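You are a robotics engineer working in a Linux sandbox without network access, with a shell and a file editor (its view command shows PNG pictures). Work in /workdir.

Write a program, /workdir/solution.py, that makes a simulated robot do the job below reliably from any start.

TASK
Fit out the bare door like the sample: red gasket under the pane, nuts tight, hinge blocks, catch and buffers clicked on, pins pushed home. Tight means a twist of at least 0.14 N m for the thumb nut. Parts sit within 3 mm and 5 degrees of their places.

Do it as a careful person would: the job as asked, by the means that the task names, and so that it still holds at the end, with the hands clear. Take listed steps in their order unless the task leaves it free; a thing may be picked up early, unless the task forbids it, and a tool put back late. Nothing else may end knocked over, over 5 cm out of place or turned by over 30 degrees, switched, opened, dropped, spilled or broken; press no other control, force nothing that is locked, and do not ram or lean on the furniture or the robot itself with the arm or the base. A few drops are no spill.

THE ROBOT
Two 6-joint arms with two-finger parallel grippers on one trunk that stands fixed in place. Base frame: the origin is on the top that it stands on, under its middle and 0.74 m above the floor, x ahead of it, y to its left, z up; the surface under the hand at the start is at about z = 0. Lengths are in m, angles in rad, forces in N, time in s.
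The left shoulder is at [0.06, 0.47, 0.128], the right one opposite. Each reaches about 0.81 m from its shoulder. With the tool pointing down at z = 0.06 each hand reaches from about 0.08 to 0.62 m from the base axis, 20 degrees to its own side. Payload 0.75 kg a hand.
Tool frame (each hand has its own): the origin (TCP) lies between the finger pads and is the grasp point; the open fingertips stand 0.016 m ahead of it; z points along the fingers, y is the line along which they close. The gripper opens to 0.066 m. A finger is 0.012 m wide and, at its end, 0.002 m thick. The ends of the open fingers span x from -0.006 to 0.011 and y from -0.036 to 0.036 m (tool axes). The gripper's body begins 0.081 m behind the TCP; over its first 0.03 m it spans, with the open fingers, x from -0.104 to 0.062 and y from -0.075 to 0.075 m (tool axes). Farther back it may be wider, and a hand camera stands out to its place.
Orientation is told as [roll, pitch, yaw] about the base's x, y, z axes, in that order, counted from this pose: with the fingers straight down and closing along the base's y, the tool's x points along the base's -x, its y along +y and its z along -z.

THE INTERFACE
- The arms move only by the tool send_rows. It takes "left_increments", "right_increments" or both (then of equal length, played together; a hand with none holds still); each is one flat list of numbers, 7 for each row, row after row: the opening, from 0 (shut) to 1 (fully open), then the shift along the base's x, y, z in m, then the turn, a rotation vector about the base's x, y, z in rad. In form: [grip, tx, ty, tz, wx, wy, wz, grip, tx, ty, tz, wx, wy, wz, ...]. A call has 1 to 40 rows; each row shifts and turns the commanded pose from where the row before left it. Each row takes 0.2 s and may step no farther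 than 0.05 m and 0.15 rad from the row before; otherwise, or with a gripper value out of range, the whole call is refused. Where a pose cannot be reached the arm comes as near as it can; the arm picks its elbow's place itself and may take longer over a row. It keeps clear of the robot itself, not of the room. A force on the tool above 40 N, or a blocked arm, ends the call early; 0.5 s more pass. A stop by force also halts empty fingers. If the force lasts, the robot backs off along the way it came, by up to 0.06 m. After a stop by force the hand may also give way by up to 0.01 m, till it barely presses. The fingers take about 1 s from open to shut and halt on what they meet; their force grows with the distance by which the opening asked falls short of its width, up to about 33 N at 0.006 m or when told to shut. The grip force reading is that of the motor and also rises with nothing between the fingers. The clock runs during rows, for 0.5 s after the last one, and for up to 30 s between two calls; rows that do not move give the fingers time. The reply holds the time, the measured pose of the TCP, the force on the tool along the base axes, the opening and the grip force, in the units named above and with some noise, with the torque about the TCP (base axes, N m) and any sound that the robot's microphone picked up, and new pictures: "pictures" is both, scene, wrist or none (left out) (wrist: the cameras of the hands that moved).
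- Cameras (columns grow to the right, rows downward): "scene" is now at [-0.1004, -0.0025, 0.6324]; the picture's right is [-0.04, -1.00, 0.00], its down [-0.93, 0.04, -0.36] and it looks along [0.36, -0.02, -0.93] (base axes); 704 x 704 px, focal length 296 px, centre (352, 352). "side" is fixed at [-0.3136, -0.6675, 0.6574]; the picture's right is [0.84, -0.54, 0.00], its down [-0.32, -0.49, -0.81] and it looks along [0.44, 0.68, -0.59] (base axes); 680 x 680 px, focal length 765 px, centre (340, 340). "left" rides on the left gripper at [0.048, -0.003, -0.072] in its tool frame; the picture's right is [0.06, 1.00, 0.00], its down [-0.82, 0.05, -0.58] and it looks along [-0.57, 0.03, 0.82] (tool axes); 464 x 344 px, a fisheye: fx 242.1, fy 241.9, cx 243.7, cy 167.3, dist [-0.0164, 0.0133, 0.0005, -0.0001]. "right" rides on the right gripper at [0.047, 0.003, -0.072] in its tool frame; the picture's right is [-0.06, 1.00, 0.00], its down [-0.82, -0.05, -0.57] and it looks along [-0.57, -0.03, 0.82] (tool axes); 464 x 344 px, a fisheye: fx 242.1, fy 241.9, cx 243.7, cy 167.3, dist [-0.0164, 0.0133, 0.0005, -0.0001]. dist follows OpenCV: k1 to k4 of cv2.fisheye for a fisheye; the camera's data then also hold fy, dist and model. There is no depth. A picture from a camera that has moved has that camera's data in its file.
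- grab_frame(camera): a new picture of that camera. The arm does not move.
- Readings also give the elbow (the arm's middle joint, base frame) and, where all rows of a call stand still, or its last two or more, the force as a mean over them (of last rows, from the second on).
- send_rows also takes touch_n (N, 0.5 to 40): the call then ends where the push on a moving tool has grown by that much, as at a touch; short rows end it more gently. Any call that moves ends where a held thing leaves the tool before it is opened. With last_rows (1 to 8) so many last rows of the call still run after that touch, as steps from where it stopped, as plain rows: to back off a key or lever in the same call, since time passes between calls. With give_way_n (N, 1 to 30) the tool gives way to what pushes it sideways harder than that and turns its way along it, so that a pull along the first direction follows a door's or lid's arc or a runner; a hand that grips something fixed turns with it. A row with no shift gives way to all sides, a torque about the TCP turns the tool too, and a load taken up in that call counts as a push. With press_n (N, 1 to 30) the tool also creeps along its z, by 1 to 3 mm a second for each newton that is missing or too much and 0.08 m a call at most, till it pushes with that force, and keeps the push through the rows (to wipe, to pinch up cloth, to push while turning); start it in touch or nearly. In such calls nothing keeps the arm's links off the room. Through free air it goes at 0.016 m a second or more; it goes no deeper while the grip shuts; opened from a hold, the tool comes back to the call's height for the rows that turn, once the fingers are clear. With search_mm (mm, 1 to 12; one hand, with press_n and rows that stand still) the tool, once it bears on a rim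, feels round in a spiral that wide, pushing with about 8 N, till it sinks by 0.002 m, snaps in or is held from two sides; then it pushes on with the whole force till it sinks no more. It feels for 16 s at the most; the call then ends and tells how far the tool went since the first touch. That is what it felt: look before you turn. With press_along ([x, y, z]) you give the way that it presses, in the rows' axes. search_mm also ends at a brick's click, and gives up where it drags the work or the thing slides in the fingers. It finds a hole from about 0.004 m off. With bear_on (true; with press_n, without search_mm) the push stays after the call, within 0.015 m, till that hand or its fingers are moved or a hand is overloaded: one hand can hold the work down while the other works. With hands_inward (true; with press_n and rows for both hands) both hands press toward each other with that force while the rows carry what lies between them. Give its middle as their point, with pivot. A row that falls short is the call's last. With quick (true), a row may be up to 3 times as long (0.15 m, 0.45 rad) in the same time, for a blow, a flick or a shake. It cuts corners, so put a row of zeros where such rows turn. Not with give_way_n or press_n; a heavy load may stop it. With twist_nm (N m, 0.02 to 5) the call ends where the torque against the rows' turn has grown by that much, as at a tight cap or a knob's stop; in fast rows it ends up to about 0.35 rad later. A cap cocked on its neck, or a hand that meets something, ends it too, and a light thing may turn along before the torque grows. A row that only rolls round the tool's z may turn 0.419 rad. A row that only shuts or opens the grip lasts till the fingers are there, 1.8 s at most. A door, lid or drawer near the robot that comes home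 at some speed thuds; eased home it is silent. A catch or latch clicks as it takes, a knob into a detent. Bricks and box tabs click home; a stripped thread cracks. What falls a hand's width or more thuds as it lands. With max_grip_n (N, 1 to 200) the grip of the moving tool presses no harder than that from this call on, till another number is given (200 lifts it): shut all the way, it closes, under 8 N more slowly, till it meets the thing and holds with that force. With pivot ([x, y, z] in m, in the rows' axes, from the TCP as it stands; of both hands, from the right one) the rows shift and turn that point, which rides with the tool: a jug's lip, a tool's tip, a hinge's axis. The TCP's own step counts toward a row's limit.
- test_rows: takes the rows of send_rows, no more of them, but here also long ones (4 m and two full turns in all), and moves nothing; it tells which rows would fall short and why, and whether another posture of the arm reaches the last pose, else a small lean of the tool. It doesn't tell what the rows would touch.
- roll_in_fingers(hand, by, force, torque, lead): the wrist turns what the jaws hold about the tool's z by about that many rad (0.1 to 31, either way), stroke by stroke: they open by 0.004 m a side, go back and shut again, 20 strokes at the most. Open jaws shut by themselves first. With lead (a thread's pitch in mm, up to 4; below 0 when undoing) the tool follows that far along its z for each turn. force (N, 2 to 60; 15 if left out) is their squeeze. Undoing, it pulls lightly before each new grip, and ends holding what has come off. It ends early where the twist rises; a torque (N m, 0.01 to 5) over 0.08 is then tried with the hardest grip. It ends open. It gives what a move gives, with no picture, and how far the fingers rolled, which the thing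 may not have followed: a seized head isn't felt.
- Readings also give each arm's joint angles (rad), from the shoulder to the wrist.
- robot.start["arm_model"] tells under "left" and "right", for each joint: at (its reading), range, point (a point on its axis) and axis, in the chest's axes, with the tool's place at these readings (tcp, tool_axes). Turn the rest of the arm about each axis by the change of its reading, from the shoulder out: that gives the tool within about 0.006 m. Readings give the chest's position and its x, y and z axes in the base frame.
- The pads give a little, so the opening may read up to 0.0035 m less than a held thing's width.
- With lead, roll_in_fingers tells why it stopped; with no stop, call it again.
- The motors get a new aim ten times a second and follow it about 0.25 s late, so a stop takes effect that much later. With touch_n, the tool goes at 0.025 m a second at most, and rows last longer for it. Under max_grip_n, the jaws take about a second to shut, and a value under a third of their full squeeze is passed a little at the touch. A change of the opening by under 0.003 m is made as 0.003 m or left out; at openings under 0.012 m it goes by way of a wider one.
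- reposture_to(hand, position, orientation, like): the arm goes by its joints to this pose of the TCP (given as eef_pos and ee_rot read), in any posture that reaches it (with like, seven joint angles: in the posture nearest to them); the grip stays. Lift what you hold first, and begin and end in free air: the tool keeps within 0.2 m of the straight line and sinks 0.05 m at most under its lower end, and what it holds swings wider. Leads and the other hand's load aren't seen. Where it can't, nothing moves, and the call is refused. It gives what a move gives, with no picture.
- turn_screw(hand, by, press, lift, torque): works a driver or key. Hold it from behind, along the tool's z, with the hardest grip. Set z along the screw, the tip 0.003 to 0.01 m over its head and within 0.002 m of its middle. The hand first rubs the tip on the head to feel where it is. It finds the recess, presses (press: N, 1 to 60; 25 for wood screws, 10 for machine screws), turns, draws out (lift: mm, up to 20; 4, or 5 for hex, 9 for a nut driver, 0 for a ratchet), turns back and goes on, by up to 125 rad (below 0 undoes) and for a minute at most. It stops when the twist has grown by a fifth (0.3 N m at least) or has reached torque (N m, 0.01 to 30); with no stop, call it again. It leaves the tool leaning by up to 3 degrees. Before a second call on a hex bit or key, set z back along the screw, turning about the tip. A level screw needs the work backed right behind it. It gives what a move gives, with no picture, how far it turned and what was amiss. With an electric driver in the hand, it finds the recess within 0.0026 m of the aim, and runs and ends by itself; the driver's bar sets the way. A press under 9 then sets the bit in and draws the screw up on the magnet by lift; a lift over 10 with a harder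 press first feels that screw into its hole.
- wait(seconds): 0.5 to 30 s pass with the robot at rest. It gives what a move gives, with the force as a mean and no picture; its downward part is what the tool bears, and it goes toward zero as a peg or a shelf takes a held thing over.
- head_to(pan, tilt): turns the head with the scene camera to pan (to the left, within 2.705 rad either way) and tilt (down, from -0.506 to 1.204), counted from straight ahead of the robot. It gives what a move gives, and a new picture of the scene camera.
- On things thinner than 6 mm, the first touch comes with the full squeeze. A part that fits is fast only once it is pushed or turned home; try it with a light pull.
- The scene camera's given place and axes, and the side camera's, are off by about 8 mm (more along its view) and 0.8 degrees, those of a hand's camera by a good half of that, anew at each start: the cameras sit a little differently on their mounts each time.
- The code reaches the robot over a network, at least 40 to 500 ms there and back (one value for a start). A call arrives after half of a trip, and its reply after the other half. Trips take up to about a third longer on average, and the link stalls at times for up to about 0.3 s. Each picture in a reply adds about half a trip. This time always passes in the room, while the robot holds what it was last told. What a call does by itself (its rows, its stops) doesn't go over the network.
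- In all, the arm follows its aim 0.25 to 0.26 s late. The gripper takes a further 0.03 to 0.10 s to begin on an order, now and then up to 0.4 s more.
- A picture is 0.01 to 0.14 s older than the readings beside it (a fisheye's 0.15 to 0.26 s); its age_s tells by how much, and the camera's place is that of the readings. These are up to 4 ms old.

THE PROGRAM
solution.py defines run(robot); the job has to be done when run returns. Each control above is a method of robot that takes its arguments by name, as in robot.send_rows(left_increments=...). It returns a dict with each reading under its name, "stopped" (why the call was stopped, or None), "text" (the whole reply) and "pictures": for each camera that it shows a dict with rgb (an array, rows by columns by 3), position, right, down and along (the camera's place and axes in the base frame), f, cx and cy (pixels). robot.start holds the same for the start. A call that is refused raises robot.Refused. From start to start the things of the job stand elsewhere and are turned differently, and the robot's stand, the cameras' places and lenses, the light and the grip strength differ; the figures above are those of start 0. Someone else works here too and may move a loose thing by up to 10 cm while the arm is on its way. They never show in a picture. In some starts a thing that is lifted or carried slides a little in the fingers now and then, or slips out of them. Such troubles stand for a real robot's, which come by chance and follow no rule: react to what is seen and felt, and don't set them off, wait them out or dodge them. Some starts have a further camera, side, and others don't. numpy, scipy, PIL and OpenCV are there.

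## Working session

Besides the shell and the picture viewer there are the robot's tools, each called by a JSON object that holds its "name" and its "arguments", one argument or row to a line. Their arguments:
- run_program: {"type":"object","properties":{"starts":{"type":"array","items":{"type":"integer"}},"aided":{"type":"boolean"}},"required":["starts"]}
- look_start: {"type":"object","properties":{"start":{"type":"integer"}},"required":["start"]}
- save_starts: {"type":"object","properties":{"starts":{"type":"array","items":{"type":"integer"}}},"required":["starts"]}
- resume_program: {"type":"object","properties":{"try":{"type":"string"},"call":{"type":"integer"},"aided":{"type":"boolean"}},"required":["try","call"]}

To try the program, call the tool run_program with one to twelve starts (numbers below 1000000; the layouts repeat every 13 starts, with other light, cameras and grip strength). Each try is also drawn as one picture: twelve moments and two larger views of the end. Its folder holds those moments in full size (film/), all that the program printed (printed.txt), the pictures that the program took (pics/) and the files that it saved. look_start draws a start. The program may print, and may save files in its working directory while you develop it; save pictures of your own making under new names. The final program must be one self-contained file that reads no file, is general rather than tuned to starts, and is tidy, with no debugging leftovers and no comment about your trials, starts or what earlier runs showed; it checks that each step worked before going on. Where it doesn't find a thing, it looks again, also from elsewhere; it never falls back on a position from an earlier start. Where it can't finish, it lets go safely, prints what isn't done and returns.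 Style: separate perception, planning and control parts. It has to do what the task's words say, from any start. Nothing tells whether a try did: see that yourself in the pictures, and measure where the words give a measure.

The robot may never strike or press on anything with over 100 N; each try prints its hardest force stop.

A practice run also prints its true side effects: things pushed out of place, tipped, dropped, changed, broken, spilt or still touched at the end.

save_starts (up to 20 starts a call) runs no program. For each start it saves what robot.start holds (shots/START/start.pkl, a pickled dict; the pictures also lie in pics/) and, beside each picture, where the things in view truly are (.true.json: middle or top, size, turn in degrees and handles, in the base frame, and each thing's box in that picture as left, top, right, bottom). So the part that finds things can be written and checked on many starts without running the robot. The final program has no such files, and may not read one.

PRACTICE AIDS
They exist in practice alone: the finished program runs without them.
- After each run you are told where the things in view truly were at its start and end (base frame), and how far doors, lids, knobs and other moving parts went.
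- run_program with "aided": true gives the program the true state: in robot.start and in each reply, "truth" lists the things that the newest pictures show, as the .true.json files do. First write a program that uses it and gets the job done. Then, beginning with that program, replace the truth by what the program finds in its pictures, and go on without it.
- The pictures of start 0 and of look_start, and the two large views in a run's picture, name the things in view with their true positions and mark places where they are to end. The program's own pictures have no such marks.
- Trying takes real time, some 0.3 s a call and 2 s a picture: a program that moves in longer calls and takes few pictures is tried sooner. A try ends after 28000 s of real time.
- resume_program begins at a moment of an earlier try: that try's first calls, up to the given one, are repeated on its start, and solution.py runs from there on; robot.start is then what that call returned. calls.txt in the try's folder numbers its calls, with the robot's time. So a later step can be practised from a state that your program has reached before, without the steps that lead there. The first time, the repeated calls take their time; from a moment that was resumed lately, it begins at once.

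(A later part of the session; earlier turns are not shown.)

```bash
cd /workdir && cat src/20_view.py src/35_parts.py
```

```text
# ======================================================================================================
# Perception: pictures
# ======================================================================================================

class View:
    """A picture with its lens, the pose it was taken from, and its colours sorted by paint."""

    def __init__(self, picture):
        self.rgb = picture["rgb"].astype(np.float32)
        self.focal = np.array([picture["f"], picture.get("fy", picture["f"])])
        self.centre = np.array([picture["cx"], picture["cy"]])
        self.fisheye = np.array(picture["dist"]) if picture.get("model") == "fisheye" else None
        axes = np.array([picture["right"], picture["down"], picture["along"]]).T
        self.pose = frame(picture["position"], Rotation.from_matrix(axes).as_matrix())
        self.clear = np.ones(self.rgb.shape[:2], np.float32)    # 0 where the robot's own fingers are
        self.paints = {}

    def project(self, points, pose=None):
        pose = self.pose if pose is None else pose
        local = (np.asarray(points) - pose[:3, 3]) @ pose[:3, :3]
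        if self.fisheye is None:
            return local[..., :2] / np.maximum(local[..., 2:], 1e-3) * self.focal + self.centre
        radius = length(local[..., :2]) + 1e-12
        angle = np.arctan2(radius, local[..., 2])
        bent = angle * np.polyval(np.r_[self.fisheye[::-1], 1], np.minimum(angle, 1.5) ** 2)
        return local[..., :2] * (bent / radius)[..., None] * self.focal + self.centre

    def shows(self, pixels, margin=3):
        size = np.array(self.rgb.shape[1::-1])
        return np.all((pixels > margin) & (pixels < size - 1 - margin), axis=-1)

    @staticmethod
    def sample(image, pixels):
        grid = np.clip(pixels, -9, 9999).reshape(len(pixels), -1, 2).astype(np.float32)
        values = cv2.remap(image, grid[..., 0], grid[..., 1], cv2.INTER_LINEAR)
        return values.reshape(pixels.shape[:-1] + image.shape[2:])

    def paint(self, name):
        """Where the picture shows this paint, from 0 to 1."""
        if not self.paints:
            self.paints = sort_paints(self.rgb)
        return self.paints[name]

    def level(self, name):
        """An image that falls where one steps off a thing of this paint."""
        red, green, blue = np.moveaxis(self.rgb, -1, 0)
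        if name == "chrome":
            return self.rgb.min(-1) - self.rgb.max(-1)
        return {"steel": red, "white": red, "black": -green, "brass": red - blue, "blue": blue - green,
                "red": red - green, "green": green - np.maximum(red, blue)}[name]

    def trace(self, pixels, normals, reach, paint, beyond=None):
        """Follow each outward normal to where the paint ends. Gives these pixels and which were found."""
        steps = np.arange(-reach - 5, reach + 5.01, 0.5)
        across = normals[:, ::-1] * [1, -1]
        line = pixels[:, None] + steps[None, :, None] * normals[:, None]

        def profile(image):
            return sum(self.sample(image, line + k * across[:, None]) for k in (-1, 0, 1)) / 3

        def window(values, first, last):
            return np.mean([values[:, spots + k] for k in range(first, last + 1)], 0)

        spots = np.arange(10, len(steps) - 10)
        inner = profile(self.paint(paint))
        outer = profile(self.paint(beyond)) if beyond else 1 - inner
        level = profile(np.ascontiguousarray(self.level(paint)))
        fall = window(level, -2, -1) - window(level, 1, 2)
        fitting = np.minimum(1, 2.5 * window(inner, -6, -1)) * window(outer, 4, 8)
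        merit = np.where(fitting > 0.7, np.clip(fall, 0, None) ** 0.5, 0) / (1 + (steps[spots] / reach) ** 2)
        rows, best = np.arange(len(pixels)), merit.argmax(1)
        near = spots[best][:, None] + np.arange(-5, 5)
        drop = np.maximum(level[rows[:, None], near] - level[rows[:, None], near + 1], 0)
        drop = np.maximum(drop - 0.4 * drop.max(1, keepdims=True), 0) + 1e-9
        found = pixels + ((drop * (steps[near] + 0.25)).sum(1) / drop.sum(1))[:, None] * normals
        clear = np.minimum(self.sample(self.clear, found), self.sample(self.clear, found + 2 * normals)) > 0.99
        return found, (merit.max(1) > 0) & (fall[rows, best] > 8) & self.shows(found) & clear

    def outline(self, kind, pose):
        """The convex outline, in pixels, of a part at this pose."""
        return cv2.convexHull(self.project(apply(pose, np.vstack(kind.bodies))).astype(np.float32))[:, 0]

    def without(self, kind, pose):
        """This view with a part blanked out."""
        view = copy(self)
        cover = cv2.fillConvexPoly(np.zeros_like(self.clear), np.round(self.outline(kind, pose)).astype(np.int32), 1)
        view.clear = self.clear * (1 - cv2.dilate(cover, np.ones((7, 7), np.uint8)))
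        return view

    def normals(self, points, along, outward, pose=None):
        """Pixels of points on edges, and the edges' outward normals in the picture."""
        pixels = self.project(points, pose)
        normals = unit((self.project(points + 1e-4 * along, pose) - pixels)[:, ::-1] * [1, -1])
        side = np.sum(normals * (self.project(points + 1e-4 * outward, pose) - pixels), 1)
        return pixels, normals * np.where(side < 0, -1, 1)[:, None]


def hues(rgb):
    """How much greener than red, and how much bluer than green, each pixel is."""
    red, green, blue = np.moveaxis(rgb, -1, 0)
    return (green - red) / (green + red + 8), (blue - green) / (blue + green + 8)


def sort_paints(rgb):
    """Masks of the paints on the bench. Its green mat tells the picture's brightness and colour cast."""
    rgb = cv2.GaussianBlur(rgb, (0, 0), 0.7)
    greenness, blueness = hues(rgb)
    matlike = (greenness > 0.08) & (greenness < 0.42) & (blueness > -0.22) & (blueness < -0.01) & (rgb[..., 1] > 55)
    mat = np.median(rgb[matlike], 0) if matlike.sum() > 300 else 125 * MAT_COLOUR
    mat_green = mat[1]
    rgb = np.minimum(rgb * (MAT_COLOUR * mat_green / mat).astype(np.float32), 255)
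    (red, green, blue), (greenness, blueness) = np.moveaxis(rgb, -1, 0), hues(rgb)
    greenish = greenness > 0.111
    blue_paint = (blueness > 0.1) & (greenness > 0.1) & (blue > 0.45 * mat_green)
    green_paint = greenish & (blueness < -0.2) & (green > 0.4 * mat_green)
    black = (green < 0.42 * mat_green) | (~greenish & (green < 0.9 * mat_green))
    warm = (greenness < 0.08) & (red - blue > 0.16 * red + 8)
    red_paint = (greenness < -0.16) & (red - green > 1.2 * (green - blue) + 8)
    grey = ~greenish & ~warm & ~blue_paint
    masks = {"mat": greenish & ~blue_paint & ~green_paint & (green > 0.36 * mat_green),
             "steel": grey & (green > 0.55 * mat_green),
             "white": ~greenish & ~blue_paint & (green > 0.6 * mat_green) & (red - blue < 0.25 * red + 8),
             "black": black & ~warm & ~blue_paint & ~green_paint,
             "chrome": grey,
             "colour": ~grey,
             "wood": warm & ~red_paint,
             "brass": (warm & ~red_paint) | (grey & (green > 1.15 * mat_green)),
             "red": red_paint,
             "blue": blue_paint,
             "green": green_paint}
    return {name: mask.astype(np.float32) for name, mask in masks.items()}


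def bench_grid(centre, half, cell):
    """Points of a level grid: rows run along x, columns along y."""
    x, y = (c + np.arange(-round(h / cell), round(h / cell) + 1) * cell for c, h in zip(centre, half))
    return np.stack(np.meshgrid(x, y, [0.0], indexing="ij"), -1)[:, :, 0]


def door_edges(window):
    """Points on the door's rim, and on its window: places, directions, outward normals, side numbers."""
    rows = []
    outlines = [(DOOR_HALF, RIM_Z, 1, 0.002)] + [(WINDOW_HALF, FLOOR_Z, -1, 0.005)] * window
    for half, height, facing, corner in outlines:
        for axis in (0, 1):
            for sign in (1, -1):
                along, outward = np.eye(3)[1 - axis], np.eye(3)[axis] * sign
                number = rows[-1][-1] + 1 if rows else 0
                for s in np.arange(corner - half[1 - axis], half[1 - axis] - corner + 1e-9, 0.002):
                    place = outward * half[axis] + along * s + UP * height
                    rows.append(np.r_[place, along, outward * facing, number])
    rows = np.array(rows)
    return rows[:, :3], rows[:, 3:6], rows[:, 6:9], rows[:, 9].astype(int)


def search_door(view, centre, reach, yaws):
    """The door's likeliest pose within reach of centre, and how much of its rim was seen (0 to 1)."""
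    cell = 0.002
    grid = bench_grid(centre, np.array(reach) + 0.16, cell)
    pixels = view.project(grid + UP * RIM_Z)
    steel, mat = (view.sample(view.paint(name), pixels) for name in ("steel", "mat"))
    points, _, outward, _ = door_edges(window=False)
    best = (-1.0, None)
    for yaw in yaws:
        score = -0.5
        for image, offset in ((steel - mat, -0.005), (mat - steel, 0.005)):
            template = np.zeros((161, 161), np.float32)
            cells = np.round(apply(flat(0, 0, 0, yaw), points + offset * outward) / cell).astype(int) + 80
            np.add.at(template, (cells[:, 0], cells[:, 1]), 0.5 / len(points))
            score = score + 0.25 + cv2.matchTemplate(image, template, cv2.TM_CCORR)
        row, column = np.unravel_index(score.argmax(), score.shape)
        if score.max() > best[0]:
            best = (score.max(), flat(*grid[row + 80, column + 80, :2], 0, yaw))
    return best[1], best[0]


def finger_edges(width):
    """Points on the outline of both fingers in the tool frame, as door_edges gives them."""
    rows = []
    for sign in (-1, 1):
        for (a, b), count, outward in zip(FINGER_EDGES, (6, 24, 20), ((0, -1, 0), (0, -1, 0), (1, 0, 0))):
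            mirror, number = np.array([1, sign, 1]), rows[-1][-1] + 1 if rows else 0
            for s in np.linspace(0, 1, count):
                place = (a + s * (b - a) + [0, width / 2, 0]) * mirror
                rows.append(np.r_[place, unit(b - a) * mirror, outward * mirror, number])
    rows = np.array(rows)
    return rows[:, :3], rows[:, 3:6], rows[:, 6:9], rows[:, 9].astype(int)


def finger_cover(view, mount, width):
    """1 where a hand's camera sees past the fingers, 0 on them and on the hand behind them."""
    clear = cv2.circle(np.zeros(view.rgb.shape[:2], np.uint8), view.centre.astype(int).tolist(), 245, 1, -1)
    _, back, ridge = FINGER_EDGES
    knuckle = 1e-3 * np.array([[18, 25, -31], [23, 28, -37], [23, 200, -38], [-20, 200, -80]])
    corners = np.vstack([back[::-1], [[-0.0013, 0, TIP], [0.0082, 0, TIP]], ridge, knuckle,
                         [[-0.04, 0, -0.08], [-0.04, -width / 2, -0.062], [-0.025, 0.006, -0.048]]])
    outline = np.vstack([np.linspace(a, b, 8) for a, b in zip(corners, np.roll(corners, -1, 0))])
    for sign in (-1, 1):
        pixels = view.project((outline + [0, width / 2, 0]) * [1, sign, 1], mount)
        cv2.fillPoly(clear, [np.round(pixels).astype(np.int32)], 0)
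    return cv2.erode(clear, np.ones((3, 3), np.uint8)).astype(np.float32)


def robust_fit(misfit, groups, mean, covariance, start, blur):
    """Most likely values for edge misfits (pixels) and a Gaussian prior; also their covariance.

    All points share an unknown bias, and each group another one; points far off count for little."""
    count, biases = len(mean), groups.max() + 2
    member = np.c_[np.eye(biases - 1)[groups], np.ones(len(groups))]
    prior = np.diag(np.r_[np.zeros(count), np.full(biases - 1, 0.3 ** -2), 0.6 ** -2])
    prior[:count, :count] = np.linalg.inv(covariance)
    values, centre = np.r_[start, np.zeros(biases)], np.r_[mean, np.zeros(biases)]
    for scale in (2 * blur, blur, blur):
        errors, jacobian = misfit(values[:count])
        errors, jacobian = errors + member @ values[count:], np.hstack([jacobian, member])
        weights = 1 / (scale ** 2 + errors ** 2)
        information = jacobian.T @ (jacobian * weights[:, None]) + prior
        values = values - np.linalg.solve(information, jacobian.T @ (weights * errors) + prior @ (values - centre))
    return values[:count], np.linalg.inv(information)[:count, :count], misfit(values[:count])[0] + values[-1]


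def part_edges(kind, eye):
    """Points on a part's outline as seen from a place in its own frame, as door_edges gives them."""
    bodies = kind.bodies
    ahead = unit(np.vstack(bodies).mean(0) - eye)
    across = np.linalg.svd(ahead[None])[2][1:]

    def flatten(points):
        return (1e3 * ((points - eye) @ across.T) / ((points - eye) @ ahead)[..., None]).astype(np.float32)

    hulls = [body[cv2.convexHull(flatten(body), returnPoints=False)[:, 0]] for body in bodies]
    rows, spacing = [], max(0.0007, kind.size[1] / 30)
    for number, hull in enumerate(hulls):
        others = [flatten(other) for other in hulls if other is not hull]
        for a, b in zip(hull, np.roll(hull, -1, 0)):
            count = max(1, int(length(b - a) / spacing))
            shares = (np.arange(count) + 0.5) / count
            direction = flatten(b) - flatten(a)
            group = 8 * number + int(np.round(np.arctan2(*direction) / (np.pi / 4))) % 8
            for point in a + shares[:, None] * (b - a):
                if all(cv2.pointPolygonTest(other, flatten(point).tolist(), True) < -8 for other in others):
                    rows.append(np.r_[point, unit(b - a), point - bodies[number].mean(0), group])
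    rows = np.array(rows)
    if kind is NUT:     # its knurled side mirrors what is round it, so the top's near edge is not sure to show
        rows = rows[np.sum(unit(rows[:, 6:8]) * unit(eye - rows[:, :3])[:, :2], 1) < 0.12]
    return rows[:, :3], rows[:, 3:6], rows[:, 6:9], rows[:, 9].astype(int)


@dataclass
class Fit:
    """Values at which a model's edges fall where a picture shows them."""
    values: np.ndarray
    covariance: np.ndarray
    surprise: float         # their squared distance from the prior, in its own spreads
    shown: np.ndarray       # how many points of each side are in clear view
    support: np.ndarray     # how many of them agree

    @property
    def share(self):
        return self.support.sum() / max(self.shown.sum(), 1)


def fit_edges(view, edges, camera_of, mean, covariance, paint, beyond, reaches, least):
    """Fit values, for which camera_of gives the camera's pose in the model's frame. None if it is not seen."""
    points, along, outward, groups = edges
    values = mean
    for reach in reaches:
        pixels, normals = view.normals(points, along, outward, camera_of(values))
        found, seen = view.trace(pixels, normals, reach, paint, beyond)
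        if seen.sum() < least:
            return None

        def misfit(at):
            camera = camera_of(at)
            errors, by_twist = slopes(lambda twist: np.sum(
                (view.project(points[seen], nudged(camera, twist)) - found[seen]) * normals[seen], 1), np.zeros(6))
            return errors, by_twist @ slopes(lambda x: gap(camera, camera_of(x)), at)[1]

        values, narrowed, errors = robust_fit(misfit, groups[seen], mean, covariance, values, max(0.5, reach / 6))
    close = np.abs(errors) < 1.4
    if close.sum() < max(least, 0.6 * len(close)):
        return None
    in_view = view.shows(pixels) & (view.sample(view.clear, pixels + 2 * normals) > 0.99)
    return Fit(values, narrowed, (values - mean) @ np.linalg.solve(covariance, values - mean),
               *(np.bincount(some, minlength=groups.max() + 1) for some in (groups[in_view], groups[seen][close])))


# ======================================================================================================
# Perception: the loose parts and the bench
# ======================================================================================================

def footprints(view, kind, centre, half, cell, height):
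    """Outlines on the bench, in m, of the spots above which a thing of this paint and height may stand."""
    grid = bench_grid(centre, half, cell)
    image = view.paint(kind.paint) * view.clear
    levels = {PIN: (0.5,), NUT: (0.9,)}.get(kind, (0.1, 0.5, 0.9))
    cover = 1.0
    for level in levels:
        pixels = view.project(grid + UP * (height + level * kind.size[2]))
        cover = np.minimum(cover, view.sample(image, pixels) * view.shows(pixels, 0))
    mask = (cover > 0.4).astype(np.uint8)
    bridge = max(1, int((0.006 if kind in (GASKET, PANE) else 0.002) / cell / 2)) * 2 + 1
    mask = cv2.morphologyEx(mask, cv2.MORPH_CLOSE, np.ones((bridge, bridge), np.uint8))
    contours, nesting = cv2.findContours(mask, cv2.RETR_CCOMP, cv2.CHAIN_APPROX_NONE)
    return [grid[contour[:, 0, 1], contour[:, 0, 0], :2] for number, contour in enumerate(contours)
            if len(contour) > 8 and nesting[0, number, 3] < 0]


def rectangle(outline):
    """The pose of the least rectangle round an outline, and its length and width."""
    middle, sides, angle = cv2.minAreaRect((1e3 * outline).astype(np.float32))
    yaw = np.radians(angle) + np.pi / 2 * (sides[1] > sides[0])
    return flat(*np.array(middle) / 1e3, 0, yaw), np.sort(sides)[::-1] / 1e3


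def head_first(middle, outline):
    """The frame of a pin, from the pose of its middle and its outline."""
    local = apply(inverse(middle), np.c_[outline, np.zeros(len(outline))])
    ends = [np.ptp(local[sign * local[:, 0] > 0.008, 1]) for sign in (-1, 1)]
    return middle @ flat(0, 0, 0, 0 if ends[0] > ends[1] else np.pi) @ flat((PIN_HEAD - PIN.size[0]) / 2, 0)


def ground_round(view, kind, pose, grounds):
    """The paint that surrounds a part in the picture, or None if it is none of the grounds."""
    hull = view.outline(kind, pose)
    ring = np.vstack([np.linspace(a, b, 2 + int(length(b - a)))[1:] for a, b in zip(hull, np.roll(hull, -1, 0))])
    ring = ring + 5 * unit(ring - hull.mean(0))
    clear = view.sample(view.clear, ring) * view.shows(ring, 0)
    shares = [np.sum(view.sample(view.paint(ground), ring) * clear) / (clear.sum() + 1) for ground in grounds]
    return grounds[np.argmax(shares)] if max(shares) > 0.35 and sum(shares) > 0.55 else None


def spot_parts(view, kind, centre, half, grounds=("mat",)):
    """The parts of a kind that a picture shows within a rectangle, roughly placed, the best match first."""
    grounds = [ground for ground in grounds + ("wood",) * bool(kind.rest) if ground != kind.paint]
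    blur = length(view.pose[:3, 3] - np.r_[centre, 0]) / view.focal[0]
    cell, found = float(np.clip(blur / 2, 0.0005, 0.001)), []
    glare = 1.6 * blur * (kind.paint in ("white", "chrome"))
    for ground in grounds:
        lie = kind.lying_on(ground)
        for outline in footprints(view, kind, centre, np.array(half) + kind.size[0] / 2, cell, lie[2, 3]):
            (pose, sides), size = rectangle(outline), np.array(kind.size[:2])
            misfit = length((sides + cell - glare - size) / (0.0012 + blur + 0.04 * size))
            if misfit < 2.2:
                pose = (head_first(pose, outline) if kind is PIN else pose) @ lie
                if ground_round(view, kind, pose, grounds) == ground:
                    found.append((misfit, Part(kind, pose, ground)))
    return [part for _, part in sorted(found, key=lambda entry: entry[0])]


def spot_leaning(view, kind, centre, half, door):
    """Patches within a rectangle that may be flat parts of a kind, lying on other things."""
    height = 0.012
    patches = map(rectangle, footprints(view, kind, centre, np.array(half) + kind.size[0] / 2, 0.001, height))
    return [Part(kind, raised(pose, height), "steel" if on_door(door, pose[:3, 3]) else "mat", propped=True)
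            for pose, sides in patches if np.all(np.abs(sides / kind.size[:2] - 1) < (0.3, 0.5))]


def fit_pose(view, kind, pose, spread, reaches=(5, 3, 2)):
    """How a part truly lies, as a twist along its own axes from the pose where it is thought to be."""
    def camera_of(twist):
        return inverse(pose @ nudged(np.eye(4), twist)) @ view.pose

    edges = part_edges(kind, camera_of(np.zeros(6))[:3, 3])
    spread = np.r_[spread[:5], 1e-4 if kind.round else spread[5]]
    beyond = "colour" if kind is CATCH else None    # its dark magnet strips are no edges
    return fit_edges(view, edges, camera_of, np.zeros(6), np.diag(spread ** 2), kind.paint, beyond, reaches,
                     0.12 * len(edges[0]))


def with_true_tilt(view, part):
    """A flat part at the height and tilt that a picture shows. None if a propped one is not to be seen."""
    level, free = (fit_pose(view, part.kind, part.pose, [0.006, 0.006, rise, tilt, tilt, 0.1], (14, 7, 4, 2))
                   for rise, tilt in ((0.001, 0.008), (0.012, 0.15)))
    note('  tilt', fs(level), '|', fs(free), free.values * 1e3 if free else '')  #DEV
    if free and free.share > 0.8 and (part.propped or not level or level.surprise > 25
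                                      or free.share > level.share + 0.1):
        pose = part.pose @ nudged(np.eye(4), free.values)
        if -0.005 < pose[2, 3] < 0.04 and pose[2, 2] > 0.75:
            return replace(part, pose=pose, propped=True)
    return None if part.propped else part


def pin_shortfall(view, home):
    """How far a pin stands short of its home pose, by where the streaks on its chrome end.

    None if the pin or its block is not there."""
    axis, radius, step = home @ frame((0, 0, PIN.size[2] / 2)), PIN.size[2] / 2, 0.0005
    block = view.project(apply(axis, np.linspace((0.009, 0, 0), (0.02, 0, 0), 12)))
    if view.sample(view.paint(BLOCK.paint), block).mean() < 0.7:
        return None
    facing = unit(apply(inverse(axis), view.pose[:3, 3]) * [0, 1, 1])
    across = np.arange(-10, 11)[:, None] * step
    arc = across * np.cross(facing, (1, 0, 0)) + np.sqrt(radius ** 2 - across ** 2) * facing
    backs = np.arange(-0.006, 0.046, step)
    grey = view.sample(view.rgb.mean(-1), view.project(apply(axis, arc - backs[:, None, None] * [1, 0, 0])))
    streaks = np.abs(np.diff(grey, 2, axis=1)).sum(1)
    ends = np.arange(16, len(backs) - 8)
    before, after = (np.array([streaks[first:first + 8].mean() for first in firsts]) for firsts in (ends - 8, ends))
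    best = np.argmax((before - after) / (after + 0.3 * streaks.max()))
    return backs[ends[best]] - PIN_HEAD / 2 if before[best] > max(100, 2.5 * after[best]) else None


def on_door(door, points, margin=0.0):
    return np.all(np.abs(apply(inverse(door), points)[..., :2]) < DOOR_HALF + margin, axis=-1)


class Bench:
    """What the head's camera shows: the loose parts and the stand of the sample."""

    CENTRE, HALF = (0.19, 0.0), (0.29, 0.48)

    def __init__(self, picture, door):
        view = View(picture)
        self.camera = self.true_camera(view, door)
        self.parts = []
        self.update(picture, door)
        view.pose = self.camera
        self.stand = self.find_stand(view, door)

    @staticmethod
    def true_camera(view, door):
        """The camera's pose, corrected by the door's rim."""
        seen = search_door(view, door[:2, 3], (0.04, 0.04), yaw_of(door) + np.radians(np.arange(-4, 5)))[0]
        rough = frame((door - seen)[:3, 3]) @ view.pose
        fit = fit_edges(view, door_edges(window=False), lambda twist: inverse(door) @ nudged(rough, twist), np.zeros(6),
                        np.diag([0.008, 0.008, 0.02, 0.015, 0.015, 0.03]) ** 2, "steel", "mat", (5, 3, 2), 100)
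        return nudged(rough, fit.values) if fit else rough

    def patches(self, view, paint, height):
        """The points on the bench, patch by patch, above which a paint shows at some height."""
        grid = bench_grid(self.CENTRE, self.HALF, 0.002)
        mask = (view.sample(view.paint(paint), view.project(grid + UP * height)) > 0.5).astype(np.uint8)
        count, labels = cv2.connectedComponents(cv2.morphologyEx(mask, cv2.MORPH_OPEN, np.ones((3, 3), np.uint8)))
        return [grid[labels == label] for label in range(1, count)]

    def find_stand(self, view, door):
        """The front edge (x) and the two sides (y) of the white stand behind the door."""
        points = np.vstack([patch for patch in self.patches(view, "white", RIM_Z) if len(patch) > 1500])
        behind = (points[:, 0] > door[0, 3] + 0.05) & (np.abs(points[:, 1] - door[1, 3]) < 0.3)
        points = points[behind & ~on_door(door, points, 0.008)]
        if len(points) < 500:
            return door[0, 3] + 0.13, door[1, 3] - 0.2, door[1, 3] + 0.2
        front = np.percentile(points[:, 0], 1)
        return front, *np.percentile(points[points[:, 0] < front + 0.04, 1], (1, 99))

    def update(self, picture, door):
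        """List the parts beside the door. Pins are too thin to be made out from here, but their cradle is not."""
        view = View(picture)
        view.pose = self.camera
        parts = [part for kind in KINDS if kind is not PIN for part in spot_parts(view, kind, self.CENTRE, self.HALF)]
        for patch in self.patches(view, "wood", 0.004):
            if all(0.065 < side < 0.125 for side in rectangle(patch[:, :2])[1]):
                parts += [Part(PIN, frame(patch.mean(0)) @ PIN.lying_on("wood"), "wood") for _ in range(2)]
        self.parts = [part for part in parts if not on_door(door, part.pose[:3, 3])]

    def forget(self, part):
        """Strike the listed part that is likeliest to be this one."""
        near = [other for other in self.parts
                if other.kind is part.kind and length((other.pose - part.pose)[:2, 3]) < 0.12]
        if near and part.ground in ("mat", "wood"):
            self.parts.remove(min(near, key=lambda other: length((other.pose - part.pose)[:2, 3])))
```

```bash
cd /workdir && cat src/40_plan.py src/60_skills.py
```

```text
# ======================================================================================================
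# Planning
# ======================================================================================================

@dataclass(frozen=True, eq=False)
class Seat:
    """Where a part belongs, in the door's frame."""
    kind: Kind
    place: tuple
    entry: float = 0.0          # how far short of its place the part first meets its guides
    yaws: tuple = (0, np.pi)    # the turns at which it may be brought in, the better ones first
    behind: float = 0.0         # how far behind the place the part's frame lies

    def pose(self, yaw=None):
        return flat(*self.place, self.yaws[0] if yaw is None else yaw) @ flat(-self.behind, 0)

    def __str__(self):
        return f"{self.kind.name} at ({1e3 * self.place[0]:.0f}, {1e3 * self.place[1]:.0f}) mm on the door"


ACROSS = (np.pi / 2, -np.pi / 2)
SLANTED = (np.pi / 4, -np.pi / 4, 3 * np.pi / 4, -3 * np.pi / 4)
ANY = tuple(np.radians(np.arange(0, 360, 30)))

SEATS = (Seat(GASKET, (0, 0, 0.002), 0.009), Seat(PANE, (0, 0, 0.006), 0.005),
         *(Seat(BAR, (0, v, 0.012), 0.020) for v in (0.031, -0.031)),
         *(Seat(NUT, (u, v, 0.020), 0.012, ANY) for u in (0.036, -0.036) for v in (0.031, -0.031)),
         *(Seat(BLOCK, (u, 0.052, 0.002), 0.007) for u in (-0.098, 0.098)),
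         Seat(CATCH, (0, -0.057, 0.002), 0.007),
         *(Seat(BUFFER, (u, v, 0.002), 0.009, yaws + SLANTED)
           for u in (0.104, -0.104) for v, yaws in ((0, (0, np.pi)), (-0.052, ACROSS))),
         *(Seat(PIN, (u, 0.052, 0.020), PIN_TIP - PIN_HEAD / 2, (yaw,)) for u, yaw in ((-0.08, np.pi), (0.08, 0))))

POSTS = np.array([seat.place[:2] for seat in SEATS if seat.kind in (NUT, BLOCK, CATCH, BUFFER)]
                 + [(u, v) for u in (-0.06, 0.06) for v in (-0.004, 0.004)])    # what stands up from the bare door

REACH = 0.565               # from the shoulder to the wrist, seen from above
WRIST = 0.2                 # from the wrist to the TCP
CARRY_Z = 0.085             # the TCP's height on its way
FINGERTIPS = np.array([0.003, 0, TIP])
PIN_GRIP = 0.015            # from the middle of a pin's head to that of the fingertips

# Points on the widest parts of the hand, in the tool frame: its rail, its bracket and its camera.
HULL = 1e-3 * np.array([[x, y, -81] for x in (-30, 16, 62) for y in (-75, -38, 0, 38, 75)]
                       + [[x, y, z] for x, z in ((-104, -81), (-67, -81), (75, -60)) for y in (-20, 20)])
OPEN_TIPS = FINGERTIPS + [[0, -0.036, 0], [0, 0.036, 0]]


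@dataclass(frozen=True)
class Grasp:
    """A way to hold a part: turned about the upright, and leaning about the line along which the fingers close."""
    kind: Kind
    turn: float = 0.0
    lean: float = 0.0
    skew: float = 0.0       # a further turn of the hand, which the part follows as the fingers shut
    along: float = 0.0      # how far from the part's middle it is held
    across: float = 0.0

    @property
    def crosswise(self):
        """Whether the fingers hold other sides than those that stay free on the door."""
        return not self.kind.round and abs(np.sin(self.turn)) > 0.5

    @property
    def width(self):
        if self.kind in (GASKET, PIN):
            return GASKET_WALL if self.kind is GASKET else PIN_SHAFT
        return self.kind.size[0 if (self.kind is CATCH) != self.crosswise else 1]

    @property
    def opening(self):
        return min(self.width + 0.014 + 0.016 * abs(self.skew), FULL_OPENING)

    @property
    def final(self):
        """Whether the part can go to its seat in this grasp."""
        if self.kind in SHEETS:     # the fingers have to stay between the studs
            return abs(self.along) + 0.028 * abs(self.lean) < 0.016
        return not (self.crosswise or self.lean or (self.kind is PIN and self.turn))

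    @property
    def tool(self):
        """The tool's pose in the part's frame. A pin is held by its shaft, its tip under the camera."""
        along, yaw = {PIN: (PIN_GRIP, np.pi), CATCH: (0, np.pi / 2)}.get(self.kind, (self.along, 0))
        pads = flat(along, self.across, self.kind.tips + 0.005 * abs(self.lean), yaw + self.turn + self.skew)
        return pads @ frame(turn=(0, self.lean, 0)) @ FINGERS_DOWN @ frame(-FINGERTIPS * [self.kind is not NUT, 1, 1])


def grasps_of(kind):
    turns = ANY if kind.round else (0, np.pi) + ACROSS * (kind in (BLOCK, CATCH))
    alongs = (0, 0.014, -0.014, 0.028, -0.028) if kind in SHEETS else (0,)
    walls = np.array([1, -1]) * (GASKET.size[1] - GASKET_WALL) / 2 if kind is GASKET else (0,)
    grasps = [Grasp(kind, turn, lean, 0, along, across)
              for turn, lean, along, across in product(turns, (0, 0.3, -0.3, 0.55, -0.55), alongs, walls)]
    narrow = [grasp for grasp in grasps if kind is CATCH and grasp.crosswise and grasp.lean]
    return grasps + [replace(grasp, skew=skew) for grasp in narrow for skew in (0.4, -0.4)]


def hover(pose, height=CARRY_Z):
    """The pose drawn back along the fingers to a height."""
    return pose @ frame((0, 0, (height - pose[2, 3]) / pose[2, 2]))


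def reaches(arm, pose):
    """Whether the pose lies within the arm's length and the turn of its wrist."""
    return (length(apply(pose, (0, 0, -WRIST))[:2] - arm.chain.shoulder[:2]) < REACH
            and abs(arm.joints_for(pose)[5]) < 2.85)


def stand_clearance(stand, pose):
    """How far the hand keeps from the sloping stand and the sample on it."""
    front, right, left = stand
    x, y, z = apply(pose, np.vstack([HULL, OPEN_TIPS])).T
    return np.max([(z - 0.075 - 1.19 * (x - front)) / 1.55, front - 0.02 - x, right - y, y - left], axis=0).min()


def awkwardness(arm, stand, pose):
    """The cost of a pose: near the stand, the mast or the arm's own foot, or with far to turn. Infinite if barred."""
    room = stand_clearance(stand, pose)
    if room < 0.004 or not reaches(arm, pose):
        return np.inf
    hull = apply(pose, HULL)[:, :2]
    rooms = np.array([room, length(hull).min() - 0.02, length(hull - arm.chain.shoulder[:2]).min() - 0.06])
    return 60 * np.maximum(0.025 - rooms, 0).sum() + 0.15 * abs(arm.joints_for(pose)[5] - arm.joints[5])


def juts_up(door, points):
    """Whether the door has its rim or one of its posts at these points."""
    posts = length(apply(inverse(door), points)[:, None, :2] - POSTS).min(1) < 0.007
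    return posts | (on_door(door, points, 0.002) & ~on_door(door, points, -0.004))


def crowding(view, door, part, grasp):
    """The share of the ground under the open fingers that other things take up."""
    steps = np.linspace(0, 0.02, 9)
    spots = np.array([(x, sign * (grasp.opening / 2 - 0.003 + step), TIP)
                      for step in steps for x in (-0.007, -0.002, 0.003, 0.008, 0.013) for sign in (-1, 1)])
    spots = apply(part.pose @ grasp.tool, spots) * [1, 1, 0] + UP * (part.pose[2, 3] + 0.003)
    pixels = view.project(spots)
    free = np.maximum(view.sample(view.paint(part.ground), pixels), view.sample(view.paint("mat"), pixels))
    known = view.sample(view.without(part.kind, part.pose).clear, pixels) * view.shows(pixels)
    taken = np.maximum((1 - free) * known, juts_up(door, spots) * (part.ground != "green"))
    return np.average(taken, weights=np.repeat(np.linspace(3, 0.5, len(steps)), 10))


def plan_route(arm, stand, goal, opening, height=CARRY_Z):
    """Poses that lead over the things on the bench to above the goal; None if the arm cannot get down to it."""
    here = arm.pose
    lift = [arm.lifted(height)] if here[2, 3] < height - 0.01 else []
    open_spot = np.array([0.2, np.sign(arm.chain.shoulder[1]) * 0.22, 0.14])
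    detour = [arm.lifted(0.12), arm.swung(here, open_spot), arm.swung(goal, open_spot), hover(goal, 0.12)]
    margin = [goal] + [frame((x, y, -0.01)) @ goal for x, y in 0.004 * np.array([(1, 1), (-1, 1), (-1, -1), (1, -1)])]
    if length((hover(goal) - hover(here))[:2, 3]) < 0.01 and length(gap(here, goal)[3:]) < 0.1:
        lift = []
    for route in (lift + [hover(goal, height)], detour + [hover(goal, height)]):
        path = arm.path(route, 0.04, 0.3)
        if (min(stand_clearance(stand, arm.chain.pose(joints)) for joints in path[len(path) // 4:]) > 0
                and arm.can_follow(route + margin, opening)):
            return route
    return None


def best_of(arm, stand, options, opening, height=CARRY_Z):
    """The cheapest of (choice, tool pose, extra cost) that the arm gets to, and the route; None if there is none."""
    costs = [awkwardness(arm, stand, pose) + extra for _, pose, extra in options]
    for index in np.argsort(costs)[:40]:
        choice, pose, _ = options[index]
        route = np.isfinite(costs[index]) and plan_route(arm, stand, pose, opening(choice), height)
        if route:
            return choice, route
    return None


def plan_grasp(arm, stand, part, failed, view=None, height=CARRY_Z):
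    """A grasp, unlike the tool poses that have failed, and the route to it."""
    def cost(grasp):
        crowd = crowding(view, arm.calibration.door, part, grasp) if view else 0
        tried = sum(length((pose - part.pose @ grasp.tool)[:3, 3]) < 0.007 for pose in failed)
        return (3 * (not grasp.final) + 4 * abs(grasp.lean) + abs(grasp.skew) + 40 * abs(grasp.along)
                + 15 * crowd + 2 * tried)

    options = [(grasp, part.pose @ grasp.tool, cost(grasp)) for grasp in grasps_of(part.kind)]
    return best_of(arm, stand, options, lambda grasp: grasp.opening, height)


def plan_seating(arm, stand, door, seat, held):
    """The turn at which a part that lies so in the hand is brought to its seat, and the route there."""
    options = [(yaw, door @ seat.pose(yaw) @ inverse(held), 1.5 * (seat.kind is BUFFER and yaw in SLANTED))
               for yaw in seat.yaws]
    if seat.kind is PIN:    # the hand goes as far as the block
        options = [(yaw, door @ seat.pose(yaw) @ flat(-0.014 * bool(seat.entry), 0) @ inverse(held),
                    abs(wrap(yaw, np.pi))) for yaw in seat.yaws]
    return best_of(arm, stand, options, lambda _: Grasp(seat.kind).opening)


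def plan_stroke(arm, stand):
    """The least and the greatest roll of the wrist at which the hand, where it is, keeps clear of things."""
    def free(roll):
        poses = [arm.pose @ flat(0, 0, 0, angle) for angle in np.linspace(0, roll - arm.roll, 12)]
        return min(stand_clearance(stand, pose) for pose in poses) > 0.004 and arm.can_roll(roll - arm.roll)

    return [next((roll for roll in np.linspace(end, arm.roll, 5)[:-1] if free(roll)), arm.roll) for end in (-2.85, 2.85)]


def passing_seat(kind, door, giver, taker):
    """A spot between the glazing bars where one hand can lay a part for another."""
    def stretch(u):
        return max(length(apply(door, (u, 0, 0))[:2] - arm.chain.shoulder[:2]) for arm in (giver, taker))

    def suits(yaw):     # a pin can go to its seat one way round only
        return (reaches(giver, door @ seat.pose(yaw) @ inverse(giver.held))
                and all(reaches(taker, door @ seat.pose(yaw + off) @ Grasp(PIN).tool) for off in (-0.25, 0, 0.25)))

    place = min(np.linspace(-1, 1, 9) * {PIN: 0.02, BLOCK: 0.014}.get(kind, 0.03), key=stretch), 0, GROUNDS["green"]
    if kind is not PIN:
        return Seat(kind, place, 0, (0, np.pi) if kind is CATCH else ACROSS)
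    seat = Seat(PIN, place, 0, tuple(map(sum, product((0, np.pi), np.linspace(-0.5, 0.5, 5)))), PIN_GRIP)
    return replace(seat, yaws=tuple(filter(suits, seat.yaws)) or seat.yaws)


def plan_view(arm, stand, place):
    """The route to a pose from which the hand's camera overlooks a place on the bench."""
    offset = place[:2] - arm.chain.shoulder[:2]
    spot = arm.chain.shoulder[:2] + unit(offset) * np.clip(length(offset), 0.2, 0.5)
    poses = [hand_pose(*unit(spot) * max(length(spot), 0.15), 0.16, yaw) for yaw in ANY]
    options = [(pose, pose, 60 * max(apply(inverse(pose), place)[0], 0)) for pose in poses]     # it sees little behind
    plan = best_of(arm, stand, options, lambda _: FULL_OPENING, 0.16)
    return plan and plan[1]


def plan_pin_view(arm, stand, door, seat):
    """The route to a pose from which a pin's tip is seen to stand out beyond the door's rim."""
    options = []
    for yaw in seat.yaws[0] + np.array([np.pi / 2, 0, -np.pi / 2]):
        camera = np.array([np.sign(seat.place[0]) * 0.055, seat.place[1] - 0.02 * np.sin(yaw), 0.075])
        pose = door @ hand_pose(*camera, yaw) @ frame((-0.048, 0, 0))
        options.append((pose, pose, 0))
    return best_of(arm, stand, options, lambda _: FULL_OPENING)


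def plan_hold(arm, stand, door, seat):
    """A pose at which the shut fingers press on the far hinge block, clear of the hand at a pin; and the route."""
    end = -np.sign(seat.place[0])
    spot = apply(door, (end * 0.102, seat.place[1], FLOOR_Z + BLOCK.size[2]))
    pusher = door @ seat.pose() @ flat(-0.06, 0) @ Grasp(PIN).tool
    taken = np.vstack([apply(raised(pusher, rise), HULL) for rise in (0, 0.025, 0.05)])
    options = []
    for swing, lean, yaw in product((-0.5, 0, 0.5, 1, 1.5), (0.5, 0.68), ANY):
        away = door[:3, :3] @ (end * np.cos(swing), -np.sin(swing), 0)
        pose = frame(spot, lean * np.cross(UP, away)) @ hand_pose(0, 0, 0, yaw) @ frame(-FINGERTIPS)
        hull = apply(pose, HULL)
        apart, bend = length(hull[:, None] - taken).min(), arm.joints_for(pose)[4]  # a straight wrist steers badly
        wants = np.maximum([0.05 - apart, 0.045 - hull[:, 2].min(), 0.3 - bend], 0)
        options.append((pose, pose, wants @ (150, 200, 8)))
    return best_of(arm, stand, options, lambda _: 0, 0.11)


# ======================================================================================================
# Control: looking about
# ======================================================================================================

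class Lookout:
    """Takes the cameras to where they see the door and the parts."""

    # Places (ahead, to the arm's side, up) and turns from which a hand learns where it truly is.
    TOUR = ((0, 0.05, 0.10, -1.4), (-0.02, 0.03, 0.11, -2.8), (0, 0.07, 0.08, 1.3), (0.03, 0.09, 0.07, 0),
            (-0.02, 0.04, 0.07, -0.7))
    # Places on each side of the bench over which a lost part is looked for.
    SWEEP = ((0.06, 0.1), (0.02, 0.26), (0.18, 0.22), (0.32, 0.2), (0.26, 0.38))

    def __init__(self, rig):
        self.rig, self.calibration = rig, rig.calibration
        for arm in rig.arms:
            arm.park()
        picture = self.scene()
        self.door_from_scene(View(picture))
        for arm in rig.arms:
            self.tour(arm)
        self.bench = Bench(picture, self.calibration.door)

    def scene(self):
        return self.rig.robot.grab_frame(camera="scene")["pictures"]["scene"]

    def door_from_scene(self, view):
        door, score = search_door(view, (0.2, 0), (0.2, 0.25), np.radians(np.arange(-180, 0, 3)))
        note('scene door', score, door[:2, 3] * 1e3, np.degrees(yaw_of(door)))  #DEV
        self.calibration.assume(self.calibration.DOOR, door, 0.01, 0.06)

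    def over_door(self, arm, ahead, aside, height, yaw):
        side, shoulder = np.sign(arm.chain.shoulder[1]), arm.chain.shoulder[:2]
        offset = self.calibration.door[:2, 3] + [ahead, side * aside] - shoulder
        return hand_pose(*(shoulder + unit(offset) * min(length(offset), 0.53)), height, side * yaw)

    def tour(self, arm):
        view = arm.look(self.over_door(arm, 0, 0.04, 0.15, 0))
        self.calibration.learn_fingers(view, arm.side, arm.width)
        view.pose = self.calibration.camera(arm.side, arm.joints)
        if not self.search_door(arm, view):
            self.find_door(arm)
        for place in self.TOUR:
            goal = self.over_door(arm, *place)
            if arm.can_follow([goal], arm.opening):
                self.see_door(arm, arm.look(goal), (16, 8, 4, 3))
        self.feel_floor(arm)
        arm.park()

    def feel_floor(self, arm):
        """Touch the door's floor, to learn how far the fingertips truly reach."""
        def goal():
            spot = min(apply(self.calibration.door, [(u, 0.02, FLOOR_Z) for u in (-0.08, 0.08)]),
                       key=lambda place: length(place - arm.chain.shoulder))
            return hand_pose(*spot, arm.heading(spot)) @ frame(-FINGERTIPS)

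        arm.opening = 0.04
        if arm.can_follow([hover(goal()), goal()], 0) and self.see_door(arm, arm.look(hover(goal()), raised(goal(), 0.03))):
            arm.grip(0)
            if arm.touch(raised(goal(), 0.002)):
                arm.overhang = -arm.miss(goal())[2]
            note('OVERHANG', arm.side, '%.1f' % (arm.overhang * 1e3))  #DEV
            arm.move(raised(goal(), 0.025), step=0.01)

    def see_door(self, arm, view, reaches=(8, 4, 3)):
        """Sharpen the door's pose from a hand's picture. False if the door is not where it was."""
        before = inverse(self.calibration.door) @ arm.pose  #DEV
        open_view = view.without(arm.grasp.kind, arm.pose @ arm.held) if arm.grasp else view
        fit = self.calibration.learn_door(open_view, arm.side, arm.joints, reaches)
        note('  door', 'ok' if fit else 'REJECTED', fs(self.calibration.last), gap(before, inverse(self.calibration.door) @ arm.pose) * 1e3)  #DEV
        view.pose = self.calibration.camera(arm.side, arm.joints)
        return fit is not None

    def look_at_door(self, arm, *goals, **options):
        """Move, and take a picture by which the door, that may have been pushed a little, is placed anew."""
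        view = arm.look(*goals, **options)
        self.calibration.doubt(self.calibration.DOOR, 0.002, 0.015)
        if self.see_door(arm, view, (16, 8, 4, 3)):
            return view
        self.calibration.doubt(self.calibration.DOOR, 0.01, 0.06)
        if self.search_door(arm, view):
            return view
        self.find_door(arm)
        view = arm.look(hover(goals[-1], 0.11), goals[-1])
        self.see_door(arm, view)
        return view

    def search_door(self, arm, view):
        door = self.calibration.door
        seen, score = search_door(view, door[:2, 3], (0.06, 0.06), yaw_of(door) + np.radians(np.arange(-16, 17, 2)))
        note('  search door %.2f' % score, gap(door, seen) * 1e3)  #DEV
        if score < 0.15:
            return False
        self.calibration.learn_roughly(arm.side, arm.joints, seen)
        view.pose = self.calibration.camera(arm.side, arm.joints)
        return self.see_door(arm, view, (16, 8, 4, 3))

    def find_door(self, arm):
        """Look for the door anew from above; if need be, with the head's camera first."""
        self.rig.other(arm).park()
        for attempt, yaw in enumerate((0, -0.8, 0.5)):
            if attempt:
                arm.park()
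                self.door_from_scene(View(self.scene()))
            self.calibration.doubt(self.calibration.DOOR, 0.02, 0.12)
            if self.search_door(arm, arm.look(arm.lifted(0.1), self.over_door(arm, 0, 0.04, 0.15, yaw))):
                return
        raise Trouble("the door is not to be found")

    def survey(self):
        for arm in self.rig.arms:
            arm.park()
        self.bench.update(self.scene(), self.calibration.door)

    def locate(self, arm, view, part):
        """The part where a hand's picture truly shows it near its supposed pose, or None."""
        kind, calibration = part.kind, self.calibration
        if kind in SHEETS:
            part = with_true_tilt(view, part)
            if not part:
                return None
        calibration.assume(calibration.PART, part.pose, 0.004, 1e-4 if kind.round else 0.1)
        lie = inverse(calibration.place(calibration.PART)) @ part.pose
        fit = calibration.learn_part(view, arm.side, arm.joints, kind, lie)
        pose = calibration.place(calibration.PART) @ lie
        note('  locate', kind.name, part.ground + ' PROPPED' * part.propped, fs(fit), gap(part.pose, pose) * 1e3)  #DEV
        view.pose = calibration.camera(arm.side, arm.joints)
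        return replace(part, pose=pose) if fit and fit.share > 0.5 else None

    def spot(self, arm, view, kind, near):
        """The loose part of a kind that a hand's picture shows closest to a place, or None."""
        door = self.calibration.door
        grounds = ("mat", "steel", "green") if on_door(door, near, 0.1) else ("mat",)
        parts = spot_parts(view, kind, near[:2], (0.12, 0.12), grounds)
        if kind in SHEETS:
            parts += spot_leaning(view, kind, near[:2], (0.12, 0.12), door)
        for part in sorted(parts, key=lambda part: (part.propped, length((part.pose[:3, 3] - near)[:2]))):
            place = part.pose[:3, 3]
            seated = any(seat.kind.paint == kind.paint and length((apply(door, seat.place) - place)[:2]) < 0.018
                         for seat in self.rig.done)
            if not seated and on_door(door, place) == (part.ground in ("steel", "green")):
                part = self.locate(arm, view, part)
                if part:
                    return part
        return None

    def recognise(self, arm, view, part):
        """The part as a hand's picture shows it, where it is thought to lie or near by; or None."""
        if part.propped or part.ground == "green":
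            return self.locate(arm, view, part) or self.spot(arm, view, part.kind, part.pose[:3, 3])
        return self.spot(arm, view, part.kind, part.pose[:3, 3]) or self.locate(arm, view, part)

    def look_for(self, arm, kind, place):
        """Look down on a place from higher up. Gives the picture and the part in it, or None for either."""
        arm.opening = FULL_OPENING
        route = plan_view(arm, self.bench.stand, place)
        view = route and arm.look(*route)
        return view, view and self.spot(arm, view, kind, place)

    def search(self, kind):
        """Go over the door and the bench with the hands' cameras until a loose part of a kind shows."""
        door = self.calibration.door
        ends = sorted(apply(door, [(u, 0, 0) for u in (-0.07, 0.07)]), key=lambda place: place[1])
        for arm, end in zip(self.rig.arms, ends):
            self.rig.other(arm).park()
            side = np.sign(arm.chain.shoulder[1])
            for place in [end] + [np.array([x, side * y, 0]) for x, y in self.SWEEP]:
                part = self.look_for(arm, kind, place)[1]
                if part:
                    return part
        raise Trouble(f"no loose {kind.name} is to be found")
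```

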